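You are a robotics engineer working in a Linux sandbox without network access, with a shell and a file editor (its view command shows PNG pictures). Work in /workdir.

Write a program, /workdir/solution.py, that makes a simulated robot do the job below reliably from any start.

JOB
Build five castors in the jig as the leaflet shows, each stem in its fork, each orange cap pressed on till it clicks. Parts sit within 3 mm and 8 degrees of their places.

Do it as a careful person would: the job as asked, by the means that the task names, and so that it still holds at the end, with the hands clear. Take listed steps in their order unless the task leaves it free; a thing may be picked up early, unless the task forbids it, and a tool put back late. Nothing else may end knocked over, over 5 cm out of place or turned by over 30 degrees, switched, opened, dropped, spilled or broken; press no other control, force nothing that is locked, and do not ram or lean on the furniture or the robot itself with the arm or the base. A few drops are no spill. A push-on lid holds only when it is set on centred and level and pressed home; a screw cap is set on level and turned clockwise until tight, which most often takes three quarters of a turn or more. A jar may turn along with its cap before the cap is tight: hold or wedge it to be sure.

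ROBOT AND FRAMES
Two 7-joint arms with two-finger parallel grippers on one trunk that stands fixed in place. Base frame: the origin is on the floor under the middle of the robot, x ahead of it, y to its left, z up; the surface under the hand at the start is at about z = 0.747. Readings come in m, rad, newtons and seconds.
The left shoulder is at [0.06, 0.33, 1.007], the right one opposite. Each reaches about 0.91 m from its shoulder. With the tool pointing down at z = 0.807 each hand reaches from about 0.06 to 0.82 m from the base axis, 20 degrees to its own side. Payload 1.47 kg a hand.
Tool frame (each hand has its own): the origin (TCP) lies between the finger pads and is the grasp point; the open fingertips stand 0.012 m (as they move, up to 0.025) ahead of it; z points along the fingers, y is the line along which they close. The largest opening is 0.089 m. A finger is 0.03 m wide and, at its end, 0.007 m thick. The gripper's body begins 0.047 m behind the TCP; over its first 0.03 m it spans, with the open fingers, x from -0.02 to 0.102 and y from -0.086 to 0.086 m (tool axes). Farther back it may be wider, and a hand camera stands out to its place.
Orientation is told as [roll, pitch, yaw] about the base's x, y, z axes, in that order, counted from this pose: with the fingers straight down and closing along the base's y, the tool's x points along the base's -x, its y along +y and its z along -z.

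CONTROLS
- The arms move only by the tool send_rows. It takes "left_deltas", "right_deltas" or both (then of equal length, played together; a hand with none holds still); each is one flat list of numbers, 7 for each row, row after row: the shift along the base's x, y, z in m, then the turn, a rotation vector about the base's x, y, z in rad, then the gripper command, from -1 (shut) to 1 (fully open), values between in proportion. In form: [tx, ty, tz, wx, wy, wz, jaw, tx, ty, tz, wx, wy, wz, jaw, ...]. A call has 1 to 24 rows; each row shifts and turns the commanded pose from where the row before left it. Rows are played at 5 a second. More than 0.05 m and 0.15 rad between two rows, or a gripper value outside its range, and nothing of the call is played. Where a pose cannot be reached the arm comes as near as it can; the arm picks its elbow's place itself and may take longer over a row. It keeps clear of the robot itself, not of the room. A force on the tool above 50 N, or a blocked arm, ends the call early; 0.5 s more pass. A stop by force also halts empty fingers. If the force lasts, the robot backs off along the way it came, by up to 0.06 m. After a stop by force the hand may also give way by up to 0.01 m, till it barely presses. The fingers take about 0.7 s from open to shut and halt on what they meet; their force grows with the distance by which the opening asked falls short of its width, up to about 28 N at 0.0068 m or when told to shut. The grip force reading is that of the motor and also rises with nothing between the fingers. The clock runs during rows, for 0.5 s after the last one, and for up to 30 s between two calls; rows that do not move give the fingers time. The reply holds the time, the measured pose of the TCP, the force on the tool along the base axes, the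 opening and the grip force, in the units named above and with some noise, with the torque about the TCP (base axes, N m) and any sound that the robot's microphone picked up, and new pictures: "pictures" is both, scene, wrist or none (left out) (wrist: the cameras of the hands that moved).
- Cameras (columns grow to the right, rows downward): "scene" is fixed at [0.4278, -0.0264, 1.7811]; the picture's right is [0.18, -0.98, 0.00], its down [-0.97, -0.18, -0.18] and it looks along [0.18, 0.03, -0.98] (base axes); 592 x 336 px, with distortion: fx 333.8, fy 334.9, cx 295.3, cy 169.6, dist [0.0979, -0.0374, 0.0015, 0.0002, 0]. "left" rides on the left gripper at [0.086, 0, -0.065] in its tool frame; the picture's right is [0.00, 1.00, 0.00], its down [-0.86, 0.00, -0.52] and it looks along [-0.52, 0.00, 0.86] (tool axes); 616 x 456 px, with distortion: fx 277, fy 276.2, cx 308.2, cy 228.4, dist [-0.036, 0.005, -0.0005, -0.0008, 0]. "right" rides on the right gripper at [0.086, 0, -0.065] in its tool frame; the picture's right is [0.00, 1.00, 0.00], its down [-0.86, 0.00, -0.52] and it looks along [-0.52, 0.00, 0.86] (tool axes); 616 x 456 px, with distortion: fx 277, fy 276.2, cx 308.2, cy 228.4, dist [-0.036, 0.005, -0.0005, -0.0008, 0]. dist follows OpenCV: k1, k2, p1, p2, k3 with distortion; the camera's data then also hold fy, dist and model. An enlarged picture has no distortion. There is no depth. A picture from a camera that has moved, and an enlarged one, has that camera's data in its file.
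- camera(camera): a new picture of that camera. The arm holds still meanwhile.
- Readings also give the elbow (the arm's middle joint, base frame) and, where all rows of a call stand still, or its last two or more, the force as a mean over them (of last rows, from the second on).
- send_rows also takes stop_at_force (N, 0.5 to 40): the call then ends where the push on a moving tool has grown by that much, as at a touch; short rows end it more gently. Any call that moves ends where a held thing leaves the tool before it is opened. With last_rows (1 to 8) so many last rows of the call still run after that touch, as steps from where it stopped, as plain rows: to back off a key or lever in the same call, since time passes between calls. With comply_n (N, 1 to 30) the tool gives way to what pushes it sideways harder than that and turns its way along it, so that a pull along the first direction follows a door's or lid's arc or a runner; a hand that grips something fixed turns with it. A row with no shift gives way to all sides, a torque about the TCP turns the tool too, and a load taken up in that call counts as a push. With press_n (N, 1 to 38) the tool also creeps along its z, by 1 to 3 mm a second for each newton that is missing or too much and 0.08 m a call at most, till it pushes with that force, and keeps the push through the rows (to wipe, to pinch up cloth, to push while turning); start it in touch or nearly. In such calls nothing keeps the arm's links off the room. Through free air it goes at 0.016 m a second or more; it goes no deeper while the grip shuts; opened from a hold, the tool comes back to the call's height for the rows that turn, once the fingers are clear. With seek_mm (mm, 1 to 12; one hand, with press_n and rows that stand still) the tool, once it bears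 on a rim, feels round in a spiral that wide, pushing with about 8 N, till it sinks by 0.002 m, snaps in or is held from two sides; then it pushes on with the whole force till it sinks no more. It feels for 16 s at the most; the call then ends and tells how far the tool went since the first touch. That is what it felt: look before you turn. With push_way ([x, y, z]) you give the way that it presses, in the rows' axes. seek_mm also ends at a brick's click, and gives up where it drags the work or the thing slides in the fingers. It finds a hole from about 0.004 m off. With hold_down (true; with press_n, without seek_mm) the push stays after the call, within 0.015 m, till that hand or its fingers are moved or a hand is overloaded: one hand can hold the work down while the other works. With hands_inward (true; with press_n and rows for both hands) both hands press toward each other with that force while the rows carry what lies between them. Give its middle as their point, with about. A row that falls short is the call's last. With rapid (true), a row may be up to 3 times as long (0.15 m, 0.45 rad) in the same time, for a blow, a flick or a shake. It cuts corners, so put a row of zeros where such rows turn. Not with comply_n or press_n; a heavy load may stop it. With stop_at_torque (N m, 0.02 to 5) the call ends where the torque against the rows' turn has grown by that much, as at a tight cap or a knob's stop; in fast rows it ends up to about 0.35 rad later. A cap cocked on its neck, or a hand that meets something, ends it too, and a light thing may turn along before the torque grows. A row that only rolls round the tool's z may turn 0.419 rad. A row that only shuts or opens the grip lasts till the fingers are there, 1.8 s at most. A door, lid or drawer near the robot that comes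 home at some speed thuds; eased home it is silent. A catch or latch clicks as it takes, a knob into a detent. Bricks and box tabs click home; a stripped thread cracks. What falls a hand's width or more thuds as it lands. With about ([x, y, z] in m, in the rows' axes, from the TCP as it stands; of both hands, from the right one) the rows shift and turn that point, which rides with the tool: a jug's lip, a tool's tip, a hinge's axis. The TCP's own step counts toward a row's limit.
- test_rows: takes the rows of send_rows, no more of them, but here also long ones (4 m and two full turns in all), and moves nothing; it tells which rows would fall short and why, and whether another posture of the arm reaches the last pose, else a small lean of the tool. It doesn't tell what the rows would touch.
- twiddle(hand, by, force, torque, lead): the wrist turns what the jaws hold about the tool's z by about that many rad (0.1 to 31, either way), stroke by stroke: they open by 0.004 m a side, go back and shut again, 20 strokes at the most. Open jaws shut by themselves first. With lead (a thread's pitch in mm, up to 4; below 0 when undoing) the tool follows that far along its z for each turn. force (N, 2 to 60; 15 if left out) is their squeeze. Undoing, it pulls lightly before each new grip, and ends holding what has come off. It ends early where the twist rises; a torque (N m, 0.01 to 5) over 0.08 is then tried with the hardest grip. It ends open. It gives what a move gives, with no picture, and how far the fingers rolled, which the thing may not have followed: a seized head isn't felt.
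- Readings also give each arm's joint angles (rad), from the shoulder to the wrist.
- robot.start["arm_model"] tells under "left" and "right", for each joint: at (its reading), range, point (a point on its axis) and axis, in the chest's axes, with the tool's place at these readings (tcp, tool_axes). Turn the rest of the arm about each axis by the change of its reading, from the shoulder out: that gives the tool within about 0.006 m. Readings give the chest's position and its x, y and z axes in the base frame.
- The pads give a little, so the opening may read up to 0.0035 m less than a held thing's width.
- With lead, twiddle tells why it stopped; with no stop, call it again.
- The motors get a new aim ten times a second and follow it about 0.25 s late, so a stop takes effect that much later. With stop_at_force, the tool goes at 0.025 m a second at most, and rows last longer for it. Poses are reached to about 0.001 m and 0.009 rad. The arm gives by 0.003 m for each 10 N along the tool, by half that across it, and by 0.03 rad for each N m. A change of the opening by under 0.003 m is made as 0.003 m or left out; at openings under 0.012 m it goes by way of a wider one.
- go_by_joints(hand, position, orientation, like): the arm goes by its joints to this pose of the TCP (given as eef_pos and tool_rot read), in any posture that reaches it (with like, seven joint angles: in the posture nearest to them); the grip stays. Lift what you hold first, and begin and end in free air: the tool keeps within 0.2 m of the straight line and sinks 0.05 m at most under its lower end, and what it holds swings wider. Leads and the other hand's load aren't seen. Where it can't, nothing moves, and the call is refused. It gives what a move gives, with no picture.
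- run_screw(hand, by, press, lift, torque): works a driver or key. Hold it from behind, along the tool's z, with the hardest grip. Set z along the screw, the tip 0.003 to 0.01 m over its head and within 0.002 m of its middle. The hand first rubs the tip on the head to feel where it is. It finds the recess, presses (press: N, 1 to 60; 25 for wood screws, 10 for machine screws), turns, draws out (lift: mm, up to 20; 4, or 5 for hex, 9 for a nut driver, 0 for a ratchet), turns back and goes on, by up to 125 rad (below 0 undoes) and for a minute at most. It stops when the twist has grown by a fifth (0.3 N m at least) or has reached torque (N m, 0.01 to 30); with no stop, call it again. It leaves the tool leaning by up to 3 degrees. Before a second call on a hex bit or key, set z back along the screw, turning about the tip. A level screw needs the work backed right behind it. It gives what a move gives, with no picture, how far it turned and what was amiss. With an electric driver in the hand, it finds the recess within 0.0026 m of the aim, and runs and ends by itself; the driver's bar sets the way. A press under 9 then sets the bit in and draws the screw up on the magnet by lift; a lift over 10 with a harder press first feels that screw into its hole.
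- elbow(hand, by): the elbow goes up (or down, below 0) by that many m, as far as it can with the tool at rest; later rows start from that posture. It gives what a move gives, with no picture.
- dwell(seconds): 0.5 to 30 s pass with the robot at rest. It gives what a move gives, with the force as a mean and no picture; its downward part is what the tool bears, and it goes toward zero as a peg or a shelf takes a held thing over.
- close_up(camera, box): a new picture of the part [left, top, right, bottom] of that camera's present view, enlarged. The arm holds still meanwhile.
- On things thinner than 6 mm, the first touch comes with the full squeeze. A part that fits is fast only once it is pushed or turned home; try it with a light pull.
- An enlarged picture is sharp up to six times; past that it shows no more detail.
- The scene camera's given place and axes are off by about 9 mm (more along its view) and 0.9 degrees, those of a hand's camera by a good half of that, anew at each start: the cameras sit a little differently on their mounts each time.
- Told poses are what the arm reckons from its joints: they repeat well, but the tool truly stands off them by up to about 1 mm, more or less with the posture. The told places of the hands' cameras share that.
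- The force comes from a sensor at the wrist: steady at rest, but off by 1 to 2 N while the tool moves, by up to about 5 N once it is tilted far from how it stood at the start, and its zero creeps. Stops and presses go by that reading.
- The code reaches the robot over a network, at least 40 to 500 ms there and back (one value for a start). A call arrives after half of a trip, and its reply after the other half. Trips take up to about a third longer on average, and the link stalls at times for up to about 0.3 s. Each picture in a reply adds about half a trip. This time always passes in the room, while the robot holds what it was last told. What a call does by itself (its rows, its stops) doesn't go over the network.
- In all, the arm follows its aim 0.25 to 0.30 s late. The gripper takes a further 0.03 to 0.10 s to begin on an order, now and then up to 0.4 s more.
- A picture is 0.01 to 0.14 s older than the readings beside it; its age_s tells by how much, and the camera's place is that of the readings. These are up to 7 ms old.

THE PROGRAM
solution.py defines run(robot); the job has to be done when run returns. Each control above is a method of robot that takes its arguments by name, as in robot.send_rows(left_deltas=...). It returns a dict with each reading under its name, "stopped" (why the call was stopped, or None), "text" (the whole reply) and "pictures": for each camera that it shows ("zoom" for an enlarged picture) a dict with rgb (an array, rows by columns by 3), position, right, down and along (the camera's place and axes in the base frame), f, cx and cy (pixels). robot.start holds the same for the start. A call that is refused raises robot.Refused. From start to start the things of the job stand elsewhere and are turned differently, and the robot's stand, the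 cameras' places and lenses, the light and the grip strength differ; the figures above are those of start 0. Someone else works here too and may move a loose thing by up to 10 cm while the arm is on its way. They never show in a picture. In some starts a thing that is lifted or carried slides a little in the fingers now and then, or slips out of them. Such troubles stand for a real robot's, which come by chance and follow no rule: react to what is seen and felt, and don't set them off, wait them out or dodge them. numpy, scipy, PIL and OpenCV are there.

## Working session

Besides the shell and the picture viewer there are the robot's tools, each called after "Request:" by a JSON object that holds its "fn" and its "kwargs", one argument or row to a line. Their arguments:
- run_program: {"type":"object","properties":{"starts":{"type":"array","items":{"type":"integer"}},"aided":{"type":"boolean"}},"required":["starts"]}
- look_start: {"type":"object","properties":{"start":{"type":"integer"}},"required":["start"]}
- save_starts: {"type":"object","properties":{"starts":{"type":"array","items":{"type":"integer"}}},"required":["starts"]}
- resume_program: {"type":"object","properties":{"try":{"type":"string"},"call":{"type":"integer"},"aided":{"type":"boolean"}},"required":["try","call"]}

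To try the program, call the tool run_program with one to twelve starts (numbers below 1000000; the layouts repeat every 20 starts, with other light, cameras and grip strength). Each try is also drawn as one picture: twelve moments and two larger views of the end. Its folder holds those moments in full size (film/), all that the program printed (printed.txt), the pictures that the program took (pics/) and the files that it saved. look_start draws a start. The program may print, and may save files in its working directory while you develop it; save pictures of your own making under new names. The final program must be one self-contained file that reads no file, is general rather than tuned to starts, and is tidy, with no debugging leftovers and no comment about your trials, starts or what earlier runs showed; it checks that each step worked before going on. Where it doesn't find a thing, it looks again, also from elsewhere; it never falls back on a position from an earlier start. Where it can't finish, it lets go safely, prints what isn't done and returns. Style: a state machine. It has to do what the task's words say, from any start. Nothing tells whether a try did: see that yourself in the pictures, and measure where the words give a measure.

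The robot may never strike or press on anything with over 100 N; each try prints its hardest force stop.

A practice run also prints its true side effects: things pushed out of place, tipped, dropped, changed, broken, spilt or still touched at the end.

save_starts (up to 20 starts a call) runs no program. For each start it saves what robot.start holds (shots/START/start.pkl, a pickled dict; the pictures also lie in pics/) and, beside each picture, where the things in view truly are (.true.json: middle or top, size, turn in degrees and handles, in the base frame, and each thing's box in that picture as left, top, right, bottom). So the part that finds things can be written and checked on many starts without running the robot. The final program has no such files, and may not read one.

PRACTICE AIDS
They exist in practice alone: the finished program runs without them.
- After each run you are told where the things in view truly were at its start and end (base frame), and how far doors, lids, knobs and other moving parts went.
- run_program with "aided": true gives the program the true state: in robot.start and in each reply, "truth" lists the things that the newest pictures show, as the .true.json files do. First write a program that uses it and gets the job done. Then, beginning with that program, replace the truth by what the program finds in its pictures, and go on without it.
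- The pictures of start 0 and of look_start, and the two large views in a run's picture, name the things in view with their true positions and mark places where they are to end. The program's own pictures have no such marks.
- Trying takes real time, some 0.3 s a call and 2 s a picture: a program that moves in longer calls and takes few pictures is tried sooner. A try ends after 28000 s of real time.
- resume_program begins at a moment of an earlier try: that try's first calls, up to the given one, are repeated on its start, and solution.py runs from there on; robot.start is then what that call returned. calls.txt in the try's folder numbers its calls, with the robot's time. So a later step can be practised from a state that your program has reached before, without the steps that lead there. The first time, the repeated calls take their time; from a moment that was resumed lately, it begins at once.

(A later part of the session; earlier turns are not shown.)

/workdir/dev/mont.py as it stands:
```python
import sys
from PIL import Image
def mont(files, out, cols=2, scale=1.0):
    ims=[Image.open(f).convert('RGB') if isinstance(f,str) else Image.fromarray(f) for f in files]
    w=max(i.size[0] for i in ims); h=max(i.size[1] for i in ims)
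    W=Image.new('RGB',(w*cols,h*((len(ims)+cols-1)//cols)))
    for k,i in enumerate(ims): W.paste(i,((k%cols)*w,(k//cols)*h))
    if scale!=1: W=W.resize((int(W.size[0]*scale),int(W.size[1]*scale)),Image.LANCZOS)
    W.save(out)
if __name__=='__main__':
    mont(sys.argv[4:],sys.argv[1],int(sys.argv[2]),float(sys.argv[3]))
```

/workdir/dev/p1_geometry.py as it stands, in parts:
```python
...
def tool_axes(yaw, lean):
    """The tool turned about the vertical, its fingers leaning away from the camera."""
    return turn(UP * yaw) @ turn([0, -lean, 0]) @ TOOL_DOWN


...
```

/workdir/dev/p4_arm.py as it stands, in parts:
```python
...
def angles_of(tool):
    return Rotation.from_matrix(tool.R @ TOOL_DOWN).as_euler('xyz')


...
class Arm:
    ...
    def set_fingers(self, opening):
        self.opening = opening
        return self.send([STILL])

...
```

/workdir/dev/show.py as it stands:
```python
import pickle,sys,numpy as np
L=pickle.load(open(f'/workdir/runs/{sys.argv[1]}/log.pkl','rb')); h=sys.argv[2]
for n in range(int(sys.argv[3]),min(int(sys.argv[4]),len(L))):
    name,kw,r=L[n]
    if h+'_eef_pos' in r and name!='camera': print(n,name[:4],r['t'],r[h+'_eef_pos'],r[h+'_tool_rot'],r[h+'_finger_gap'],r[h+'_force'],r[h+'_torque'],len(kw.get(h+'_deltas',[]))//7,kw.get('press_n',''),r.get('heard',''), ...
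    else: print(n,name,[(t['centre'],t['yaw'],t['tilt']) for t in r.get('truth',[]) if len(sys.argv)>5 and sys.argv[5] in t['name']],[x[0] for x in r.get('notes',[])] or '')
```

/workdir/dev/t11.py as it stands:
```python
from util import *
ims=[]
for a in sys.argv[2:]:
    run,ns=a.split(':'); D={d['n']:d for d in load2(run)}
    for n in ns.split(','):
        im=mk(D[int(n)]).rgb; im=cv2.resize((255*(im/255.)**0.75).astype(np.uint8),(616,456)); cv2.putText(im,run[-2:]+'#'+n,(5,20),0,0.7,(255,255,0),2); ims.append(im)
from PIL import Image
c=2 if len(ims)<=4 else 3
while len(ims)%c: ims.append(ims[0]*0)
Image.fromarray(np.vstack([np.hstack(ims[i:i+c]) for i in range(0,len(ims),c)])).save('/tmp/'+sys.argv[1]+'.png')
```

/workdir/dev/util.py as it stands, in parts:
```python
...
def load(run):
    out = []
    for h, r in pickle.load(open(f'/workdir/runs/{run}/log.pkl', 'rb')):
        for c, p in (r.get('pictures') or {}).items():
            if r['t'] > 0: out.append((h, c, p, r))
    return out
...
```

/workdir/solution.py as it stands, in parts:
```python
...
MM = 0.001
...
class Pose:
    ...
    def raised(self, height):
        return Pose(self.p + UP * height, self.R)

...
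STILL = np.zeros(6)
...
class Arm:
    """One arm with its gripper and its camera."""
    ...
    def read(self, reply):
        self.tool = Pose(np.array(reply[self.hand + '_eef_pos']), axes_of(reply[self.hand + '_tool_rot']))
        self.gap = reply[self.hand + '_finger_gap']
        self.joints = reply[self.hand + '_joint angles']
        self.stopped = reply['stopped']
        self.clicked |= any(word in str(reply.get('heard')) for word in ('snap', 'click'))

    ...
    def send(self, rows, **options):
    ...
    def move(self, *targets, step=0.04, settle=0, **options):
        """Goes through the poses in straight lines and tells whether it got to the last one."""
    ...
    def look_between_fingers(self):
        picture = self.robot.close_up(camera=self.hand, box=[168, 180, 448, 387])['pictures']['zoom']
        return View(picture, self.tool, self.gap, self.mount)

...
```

View /tmp/a.png

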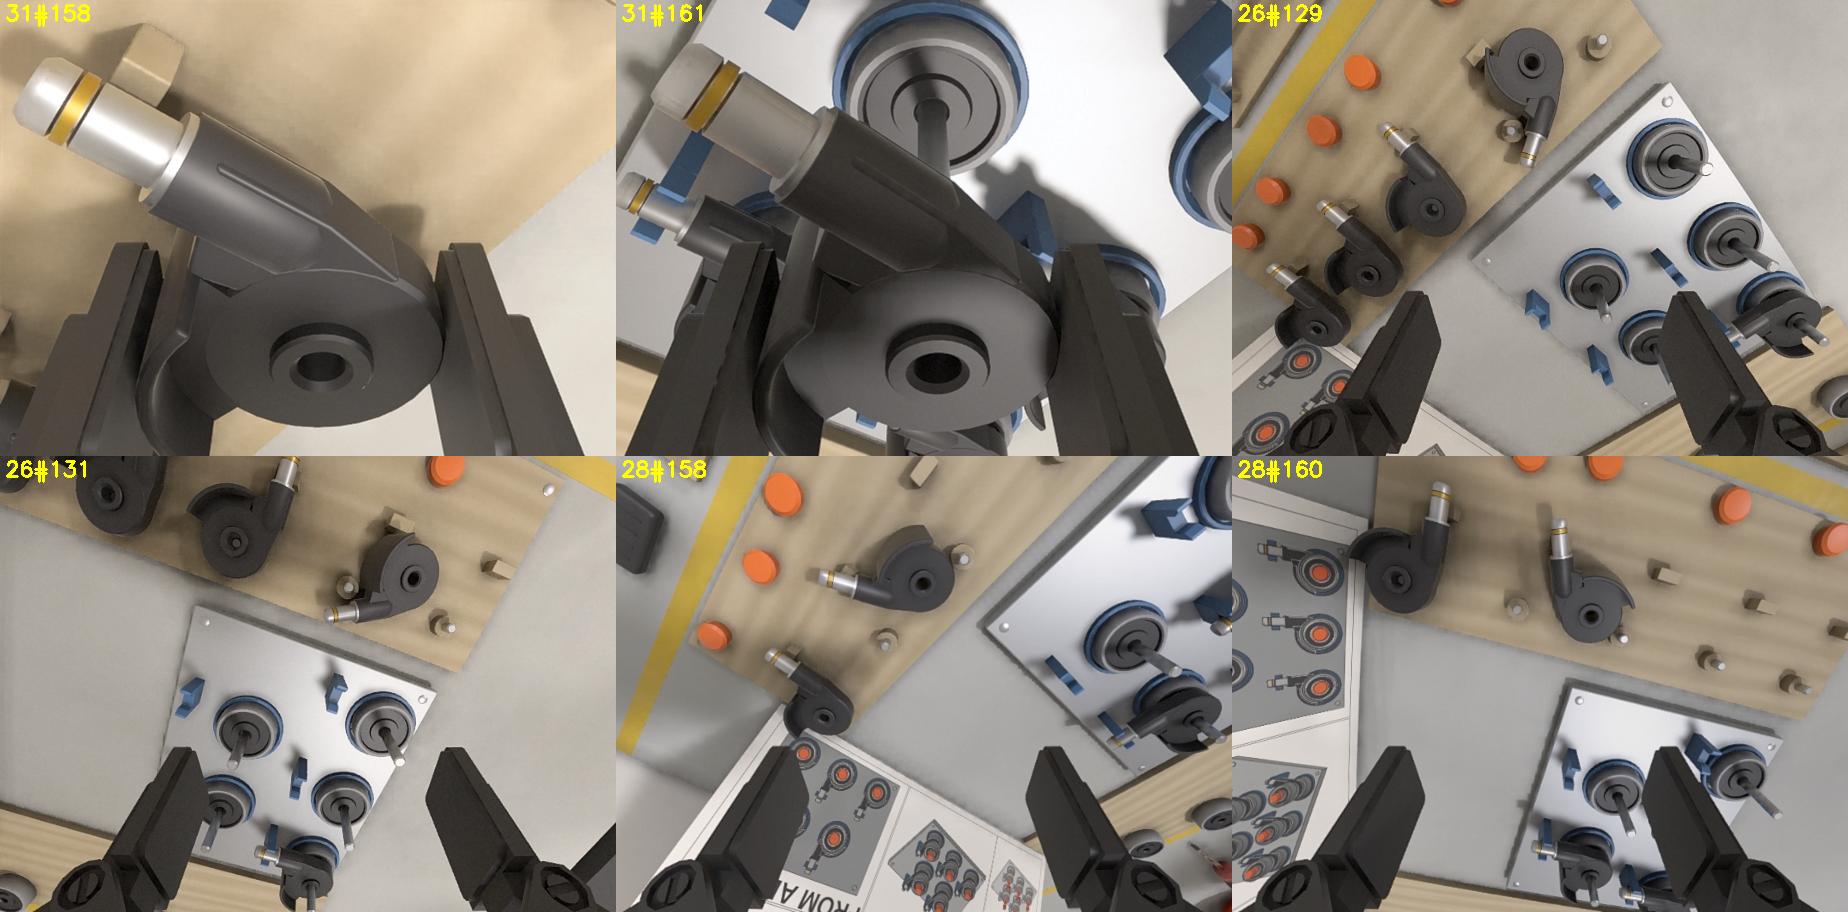

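```bash
cd /workdir; python3 dev/show.py 009_start26 right 121 129 | cut -c1-170; python3 dev/show.py 009_start28 right 150 158 | cut -c1-170;  python3 dev/show.py 009_start28 left 80 88 | cut -c1-170; python3 - <<'EOF'
import pickle
for run,n in (('009_start26',126),('009_start28',155),('009_start28',85)):
    L=pickle.load(open(f'/workdir/runs/{run}/log.pkl','rb'))
    for k in (n,n+1): print([l for l in L[k][2]['text'].split('\n') if not l.startswith(('left_','right_','chest'))])
    for k in range(n,n+6):
        t=[t for t in L[k][2].get('truth',[]) if t['tilt']>3]
        if t: print(t); break
EOF
cat runs/008*/printed.txt | grep -n -i "slip\|left the" | head; cd dev; python3 t11.py a 009_start25:17,166,176,35
```

```text
121 camera [] ['approach']
122 send 212.5 [0.5766, -0.2014, 0.7829] [0.002, 0.0, 0.601] 0.0665 [-0.3, -0.2, 0.4] [0.03, -0.03, -0.01] 15    
123 send 214.1 [0.5765, -0.2013, 0.783] [0.002, 0.002, 0.594] 0.0516 [-0.3, -0.1, 0.2] [0.02, -0.05, -0.02] 1    
124 close_up [] ['grip']
125 send 215.6 [0.5761, -0.2014, 0.8025] [0.004, 0.002, 0.594] 0.0516 [-0.5, 0.0, -0.4] [0.01, -0.07, -0.01] 3    
126 send 217.3 [0.5842, -0.1523, 0.8581] [0.0, 0.002, 0.933] 0.0 [-0.5, -0.1, -0.1] [0.03, -0.06, -0.02] 17    row 5 
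127 send 218.8 [0.5843, -0.1528, 0.8581] [-0.002, 0.002, 0.932] 0.066 [-0.3, -0.1, -0.1] [0.02, -0.04, -0.01] 1    ['carry']
128 send 220.6 [0.6058, -0.129, 0.8892] [0.0, 0.2, 0.826] 0.0888 [-0.4, -0.1, 0.1] [0.02, -0.05, 0.0] 5    
150 camera [] ['approach']
151 send 314.6 [0.7366, -0.2005, 0.7829] [0.002, -0.002, 0.618] 0.0664 [0.2, -0.6, -0.1] [0.08, -0.02, 0.01] 15    
152 send 316.7 [0.736, -0.2007, 0.7829] [0.002, 0.0, 0.618] 0.0517 [0.1, -0.5, -0.1] [0.07, -0.01, 0.01] 1    
153 close_up [] ['grip']
154 send 318.9 [0.7358, -0.1999, 0.8025] [0.002, 0.0, 0.618] 0.0517 [0.3, -0.3, -0.4] [0.05, 0.01, 0.0] 3    
155 send 320.6 [0.7169, -0.1786, 0.857] [-0.002, 0.002, 0.864] 0.0 [0.3, -0.6, -0.2] [0.07, 0.02, 0.01] 17    row 5 
156 send 322.4 [0.7168, -0.1787, 0.8571] [-0.002, 0.0, 0.862] 0.0661 [0.3, -0.3, -0.2] [0.03, 0.01, 0.01] 1    ['carry']
157 send 324.7 [0.72, -0.1757, 0.8924] [-0.004, -0.002, 0.729] 0.0887 [0.0, -0.3, 0.0] [0.05, -0.04, 0.01] 5    
80 close_up [] ['grip']
81 send 166.8 [0.7185, 0.1756, 0.8212] [0.003, -0.005, 0.284] 0.0076 [-0.2, 0.2, -0.7] [-0.02, -0.03, 0.01] 3    
82 send 169.5 [0.6097, 0.0235, 0.8773] [0.0, -0.003, 0.009] 0.0076 [-0.5, 0.3, -0.6] [-0.05, -0.08, 0.0] 9    
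83 close_up [] 
84 camera [] ['carry']
85 send 172.7 [0.6101, 0.0232, 0.8488] [0.0, -0.002, 0.009] 0.0 [-0.1, 0.4, 0.3] [-0.07, -0.01, 0.02] 15    row 8 
86 send 174.3 [0.6101, 0.0232, 0.8486] [0.0, -0.003, 0.009] 0.034 [-0.4, 0.5, 0.1] [-0.08, -0.05, 0.02] 1    ['insert']
87 send 176.2 [0.6142, 0.0233, 0.8923] [0.0, -0.004, -0.005] 0.0884 [-0.2, 0.3, -0.1] [-0.04, -0.04, 0.01] 5    
['t: 217.3', "right joints allow a turn about the tool's z of: [0.524, -6.283]", 'stopped in row 5 (right hand): the held thing left the tool; the commanded pose is now the measured one']
['t: 218.8', "right joints allow a turn about the tool's z of: [0.524, -6.283]"]
[{'name': 'castor body', 'centre': [0.556, -0.21, 0.764], 'size': [0.055, 0.084, 0.034], 'yaw': 116.0, 'tilt': 165, 'foot_top_z': [0.735, 0.793]}]
['t: 320.6', "right joints allow a turn about the tool's z of: [0.698, -5.934]", 'stopped in row 5 (right hand): the held thing left the tool; the commanded pose is now the measured one']
['t: 322.4', "right joints allow a turn about the tool's z of: [0.698, -5.934]"]
[{'name': 'castor body', 'centre': [0.689, -0.228, 0.764], 'size': [0.055, 0.084, 0.034], 'yaw': 20.0, 'tilt': 165, 'foot_top_z': [0.735, 0.794]}]
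['t: 172.7', "left joints allow a turn about the tool's z of: [0.698, -6.109]", 'stopped in row 8 (left hand): the held thing left the tool; the commanded pose is now the measured one']
['t: 174.3', "left joints allow a turn about the tool's z of: [0.698, -6.109]"]
137:   #72 t127.6 stopped in row 10 (left hand): the held thing left the tool; the commanded pose is now the measured one
138:axle wheel: it slipped out of the fingers
```

View /tmp/a.png

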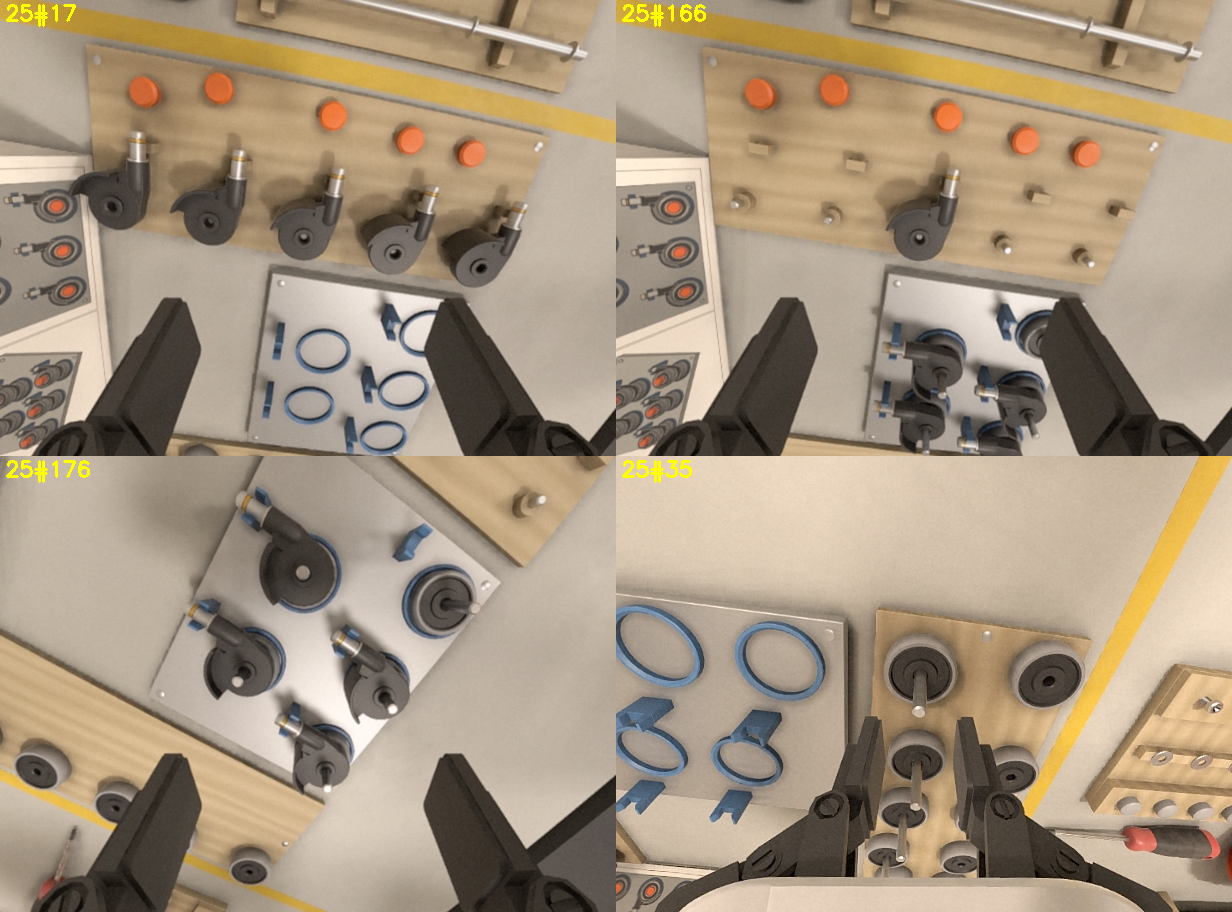

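```bash
cd /workdir; cat > dev/xbuild.sh <<'EOF'
cd /workdir
cat dev/p[0-9]_*.py dev/$1 dev/harness.py > solution.py
python3 -c "exec(open('solution.py').read())"
EOF
cat > dev/e5.py <<'EOF'

def run(robot):
    A = Arm(robot, 'left') if 'arm_model' in robot.start else None
    print(robot.start.keys())
    A.opening = 0
    R = A.tool.R
    for off, f in (((0,0),10), ((2,0),10), ((-2,0),10), ((0,2),6), ((0,-2),6), ((2.5,2.5),10), ((-1.2,0),4)):
        aim = Pose(np.array([0.5053+off[0]*MM, -0.1051+off[1]*MM, 0.8385]), R)
        A.move(aim, step=0.01); A.move(aim, settle=1)
        t0 = PROXY.log[-1][2]['t']
        A.move(aim.raised(-0.031), step=0.0025, stop_at_force=5)
        print(off, 'touch', A.tool.p, A.stopped is not None)
        if A.tool.p[2] > 0.816:
            A.send([STILL]*2, press_n=f, seek_mm=4, push_way=[0,0,-1])
            r = PROXY.log[-1][2]
            print('  seek', A.tool.p, r['left_force'], r['t']-t0, A.gap)
        A.move(A.tool.raised(0.008), step=0.005); print('  up8', A.tool.p, PROXY.log[-1][2]['left_force'])
        A.move(Pose(np.r_[A.tool.p[:2], 0.8385], R), step=0.005)
    A.look_between_fingers()
EOF
sh dev/xbuild.sh e5.py; python3 - <<'EOF'
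import pickle
L=pickle.load(open('/workdir/runs/009_start24/log.pkl','rb'))
m=L[0][2]['arm_model']
for h in m:
    print(h); 
    for k,v in m[h].items(): print(' ',k,v)
EOF
```

```text
left
  at [1.52263, -0.54681, -1.12748, 2.1396, -0.5126, 1.29399, -2.53143]
  range [[-3.05433, 3.05433], [-2.02458, 2.05949], [-3.05433, 3.05433], [-0.05236, 3.15905], [-3.05433, 3.05433], [-1.65806, 3.10669], [-3.05433, 3.05433]]
  point [[0.06, 0.33, 0.0], [0.06, 0.33, 0.0], [0.0527, 0.4822, 0.2503], [0.101, 0.4652, 0.262], [0.4078, 0.2968, 0.2339], [0.4078, 0.2968, 0.2339], [0.4703, 0.2533, 0.137]]
  axis [[0.0, 0.0, -1.0], [0.9988, 0.0481, 0.0], [0.025, -0.5193, -0.8542], [0.3913, 0.7914, -0.4697], [-0.7886, 0.5515, 0.2721], [0.5737, 0.8191, 0.0026], [-0.0025, -0.0015, 1.0]]
  slides [False, False, False, False, False, False, False]
  tcp [0.4707, 0.2536, -0.0128]
  tool_axes [[-1.0, 0.0008, -0.0025], [0.0008, 1.0, 0.0015], [0.0025, 0.0015, -1.0]]
right
  at [-0.67789, 0.13317, -0.06126, 1.76121, 0.00803, 1.24774, 2.4]
  range [[-3.05433, 3.05433], [-2.02458, 2.05949], [-3.05433, 3.05433], [-0.05236, 3.15905], [-3.05433, 3.05433], [-1.65806, 3.10669], [-3.05433, 3.05433]]
  point [[0.06, -0.33, 0.0], [0.06, -0.33, 0.0], [0.0903, -0.3544, 0.2904], [0.1287, -0.3895, 0.2835], [0.3869, -0.6249, 0.2481], [0.3869, -0.6249, 0.2481], [0.4429, -0.6762, 0.1511]]
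  axis [[0.0, 0.0, 1.0], [0.6271, 0.7789, 0.0], [0.1034, -0.0832, 0.9912], [0.6732, 0.7394, -0.0081], [0.6994, -0.6403, -0.3178], [0.6751, 0.7377, -0.0005], [-0.0005, -0.0002, -1.0]]
  slides [False, False, False, False, False, False, False]
  tcp [0.4428, -0.6763, 0.0013]
  tool_axes [[-1.0, -0.0004, 0.0005], [-0.0004, 1.0, -0.0002], [-0.0005, -0.0002, -1.0]]
```

Request:
{"fn": "resume_program", "kwargs": {
  "try": "009_start24",
  "call": 208,
  "aided": true
}}

```text
start 24: the program ran to its end; ended at 517 s after 42 calls; force stops 0; side effects: cs wheel1 is still touched; picture: runs/010_start24/film.png
truly, at the start (base frame, m): axle wheel middle [0.505, 0.161, 0.777], turned -93.0 degrees; castor body middle [0.496, -0.218, 0.767], turned -180.0 degrees; plain wheel middle [0.487, 0.235, 0.756], turned -86.0 degrees; axle wheel middle [0.581, 0.163, 0.777], turned -88.0 degrees; castor body middle [0.576, -0.218, 0.767], turned -180.0 degrees; plain wheel middle [0.577, 0.237, 0.756], turned -87.0 degrees; axle wheel middle [0.65, 0.158, 0.777], turned -89.0 degrees; castor body middle [0.656, -0.218, 0.767], turned -180.0 degrees; plain wheel middle [0.661, 0.251, 0.756], turned -85.0 degrees; axle wheel middle [0.738, 0.158, 0.777], turned -86.0 degrees; castor body middle [0.736, -0.218, 0.767], turned -180.0 degrees; plain wheel middle [0.745, 0.24, 0.756], turned -103.0 degrees; axle wheel middle [0.815, 0.163, 0.777], turned -90.0 degrees; castor body middle [0.816, -0.218, 0.767], turned -180.0 degrees; plain wheel middle [0.82, 0.236, 0.756], turned -84.0 degrees; axle cap middle [0.497, -0.294, 0.753], turned -98.0 degrees
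truly, at the end (base frame, m): axle wheel middle [0.61, 0.023, 0.781], turned -101.0 degrees; castor body middle [0.525, 0.067, 0.777], turned -90.0 degrees; plain wheel middle [0.504, -0.106, 0.821], turned -78.0 degrees; axle wheel middle [0.505, 0.066, 0.781], turned -97.0 degrees; castor body middle [0.631, 0.025, 0.777], turned -90.0 degrees; plain wheel middle [0.577, 0.237, 0.756], turned -87.0 degrees; axle wheel middle [0.505, -0.105, 0.781], turned -121.0 degrees; castor body middle [0.525, -0.018, 0.777], turned -90.0 degrees; plain wheel middle [0.661, 0.251, 0.756], turned -85.0 degrees; axle wheel middle [0.61, -0.062, 0.781], turned -112.0 degrees; castor body middle [0.63, -0.06, 0.777], turned -90.0 degrees; plain wheel middle [0.745, 0.24, 0.756], turned -103.0 degrees; axle wheel middle [0.505, -0.019, 0.781], turned -108.0 degrees; castor body middle [0.525, -0.104, 0.777], turned -90.0 degrees; plain wheel middle [0.82, 0.236, 0.756], turned -84.0 degrees; axle cap middle [0.497, -0.294, 0.753], turned -98.0 degrees
```

```bash
cd /workdir; cut -c1-260 runs/010_start24/out.txt
```

```text
dict_keys(['stopped', 'text', 't', 'left_eef_pos', 'left_tool_rot', 'left_force', 'left_torque', 'left_finger_gap', 'left_finger_force', 'left_joint angles', 'left_elbow', 'right_eef_pos', 'right_tool_rot', 'right_force', 'right_torque', 'right_finger_gap', 'r
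(0, 0) touch [ 0.5063 -0.1054  0.8335] True
   #4 t447.3 the left tool went since the first touch: [-0.0009, 0.0005, -0.0216] | stopped in row 2 (left hand): it sank and bears again, or is held from two sides; the commanded pos
  seek [ 0.5055 -0.1051  0.8119] [0.1, 0.2, 0.5] 5.400000000000034 0.0491
  up8 [ 0.5054 -0.1049  0.8196] [0.3, 0.0, -0.2]
(2, 0) touch [ 0.5075 -0.1049  0.8343] True
   #10 t457.6 the left tool went since the first touch: [-0.0014, 0.0008, -0.0228] | stopped in row 2 (left hand): it sank and bears again, or is held from two sides; the commanded pos
  seek [ 0.5068 -0.1048  0.8119] [0.0, 0.2, 0.3] 5.400000000000034 0.0491
  up8 [ 0.5068 -0.1044  0.8201] [0.2, -0.1, -0.3]
(-2, 0) touch [ 0.5038 -0.1051  0.8351] True
   #16 t468.5 the left tool went since the first touch: [0.0011, 0.0004, -0.0231] | stopped in row 2 (left hand): it sank and bears again, or is held from two sides; the commanded pose
  seek [ 0.5048 -0.1048  0.8119] [1.0, 0.6, 1.0] 6.100000000000023 0.0491
  up8 [ 0.5049 -0.1044  0.8193] [0.6, 0.0, -0.5]
(0, 2) touch [ 0.5055 -0.1038  0.8118] True
  up8 [ 0.5053 -0.103   0.8199] [0.1, -0.7, -0.1]
(0, -2) touch [ 0.5058 -0.1075  0.835 ] True
   #27 t489.8 the left tool went since the first touch: [0.0012, 0.0028, -0.0233] | stopped in row 2 (left hand): it sank and bears again, or is held from two sides; the commanded pose
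  seek [ 0.5068 -0.1045  0.8119] [-0.2, 0.1, 0.5] 8.100000000000023 0.0491
  up8 [ 0.5067 -0.104   0.8198] [0.2, 0.0, -0.2]
(2.5, 2.5) touch [ 0.5084 -0.1029  0.8351] True
   #33 t501.8 the left tool went since the first touch: [-0.003, 0.0001, -0.0232] | stopped in row 2 (left hand): it sank and bears again, or is held from two sides; the commanded pose
  seek [ 0.506  -0.1032  0.8118] [0.0, -0.3, 0.9] 7.100000000000023 0.0491
  up8 [ 0.5056 -0.1032  0.8193] [0.0, -0.2, -0.3]
(-1.2, 0) touch [ 0.5043 -0.1049  0.8337] True
   #39 t513.8 the left tool went since the first touch: [0.0003, 0.0, -0.0215] | stopped in row 2 (left hand): it sank and bears again, or is held from two sides; the commanded pose is
  seek [ 0.5052 -0.1048  0.8117] [0.4, 0.2, 0.3] 7.099999999999966 0.0491
  up8 [ 0.5049 -0.1046  0.8195] [0.6, 0.1, -0.4]
```

```bash
cd /workdir; cat > dev/e5.py <<'EOF'

def run(robot):
    A = Arm(robot, 'right')
    A.opening = 0
    A.look_between_fingers()
    A.set_fingers(0.036)
    A.look_between_fingers()
    R = tool_axes(angles_of(A.tool)[2], 0)
    top = Pose(np.array([0.505, -0.020, 0.838]), R)
    A.move(top.raised(0.008), step=0.01); A.set_fingers(0)
    print(A.gap, PROXY.log[-1][2]['right_force'])
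    for f in (5, 12, 20, 28, 38):
        A.move(top.raised(-0.02), step=0.0015, stop_at_force=f)
        print(f, A.tool.p, A.clicked)
        if A.clicked: break
    A.move(top.raised(0.03), step=0.01); A.set_fingers(0.05)
    A.look_between_fingers()
EOF
sh dev/xbuild.sh e5.py
```

```text
(no output)
```

Request:
{"fn": "resume_program", "kwargs": {
  "try": "009_start29",
  "call": 307,
  "aided": true
}}

```text
start 29: the program ran to its end; ended at 540 s after 12 calls; force stops 0; side effects: none; picture: runs/011_start29/film.png
truly, at the start (base frame, m): axle wheel middle [0.496, 0.172, 0.777], turned -87.0 degrees; castor body middle [0.496, -0.218, 0.767], turned -180.0 degrees; plain wheel middle [0.504, 0.25, 0.756], turned -88.0 degrees; axle wheel middle [0.572, 0.164, 0.777], turned -84.0 degrees; castor body middle [0.576, -0.218, 0.767], turned -180.0 degrees; plain wheel middle [0.589, 0.248, 0.756], turned -88.0 degrees; axle wheel middle [0.645, 0.153, 0.777], turned -92.0 degrees; castor body middle [0.656, -0.218, 0.767], turned -180.0 degrees; plain wheel middle [0.656, 0.245, 0.756], turned -89.0 degrees; axle wheel middle [0.73, 0.163, 0.777], turned -80.0 degrees; castor body middle [0.736, -0.218, 0.767], turned -180.0 degrees; plain wheel middle [0.726, 0.241, 0.756], turned -97.0 degrees; axle wheel middle [0.815, 0.163, 0.777], turned -90.0 degrees; castor body middle [0.816, -0.218, 0.767], turned -180.0 degrees; plain wheel middle [0.815, 0.243, 0.756], turned -90.0 degrees; axle cap middle [0.502, -0.299, 0.753], turned -81.0 degrees
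truly, at the end (base frame, m): axle wheel middle [0.506, -0.105, 0.781], turned -111.0 degrees; castor body middle [0.526, 0.067, 0.777], turned -90.0 degrees; plain wheel middle [0.506, -0.105, 0.794], turned -80.0 degrees; axle wheel middle [0.611, -0.062, 0.781], turned -100.0 degrees; castor body middle [0.631, 0.024, 0.777], turned -91.0 degrees; plain wheel middle [0.611, -0.062, 0.794], turned -80.0 degrees; axle wheel middle [0.506, -0.02, 0.781], turned -107.0 degrees; castor body middle [0.526, -0.018, 0.777], turned -90.0 degrees; plain wheel middle [0.506, -0.02, 0.794], turned -90.0 degrees; axle wheel middle [0.61, 0.023, 0.781], turned -98.0 degrees; castor body middle [0.631, -0.06, 0.777], turned -90.0 degrees; plain wheel middle [0.611, 0.023, 0.794], turned -99.0 degrees; axle wheel middle [0.505, 0.066, 0.781], turned -97.0 degrees; castor body middle [0.526, -0.103, 0.777], turned -89.0 degrees; plain wheel middle [0.505, 0.065, 0.794], turned -83.0 degrees; axle cap middle [0.505, 0.066, 0.808], turned -41.0 degrees
```

```bash
cd /workdir; cut -c1-260 runs/011_start29/out.txt; cd dev; python3 - <<'EOF'
from util import *
from PIL import Image
L=pickle.load(open('/workdir/runs/011_start29/log.pkl','rb'))
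ims=[cv2.imdecode(r['pictures']['zoom']['rgb'],1) for n,k,r in L[1:] if r.get('pictures')]
Image.fromarray(np.hstack(ims)).save('/tmp/a.png')
EOF
```

```text
0.0 [0.5, -0.5, -0.2]
5 [ 0.506  -0.02    0.8391] False
12 [ 0.5059 -0.0198  0.839 ] False
20 [ 0.506  -0.0202  0.839 ] False
28 [ 0.5056 -0.0201  0.8381] True
```

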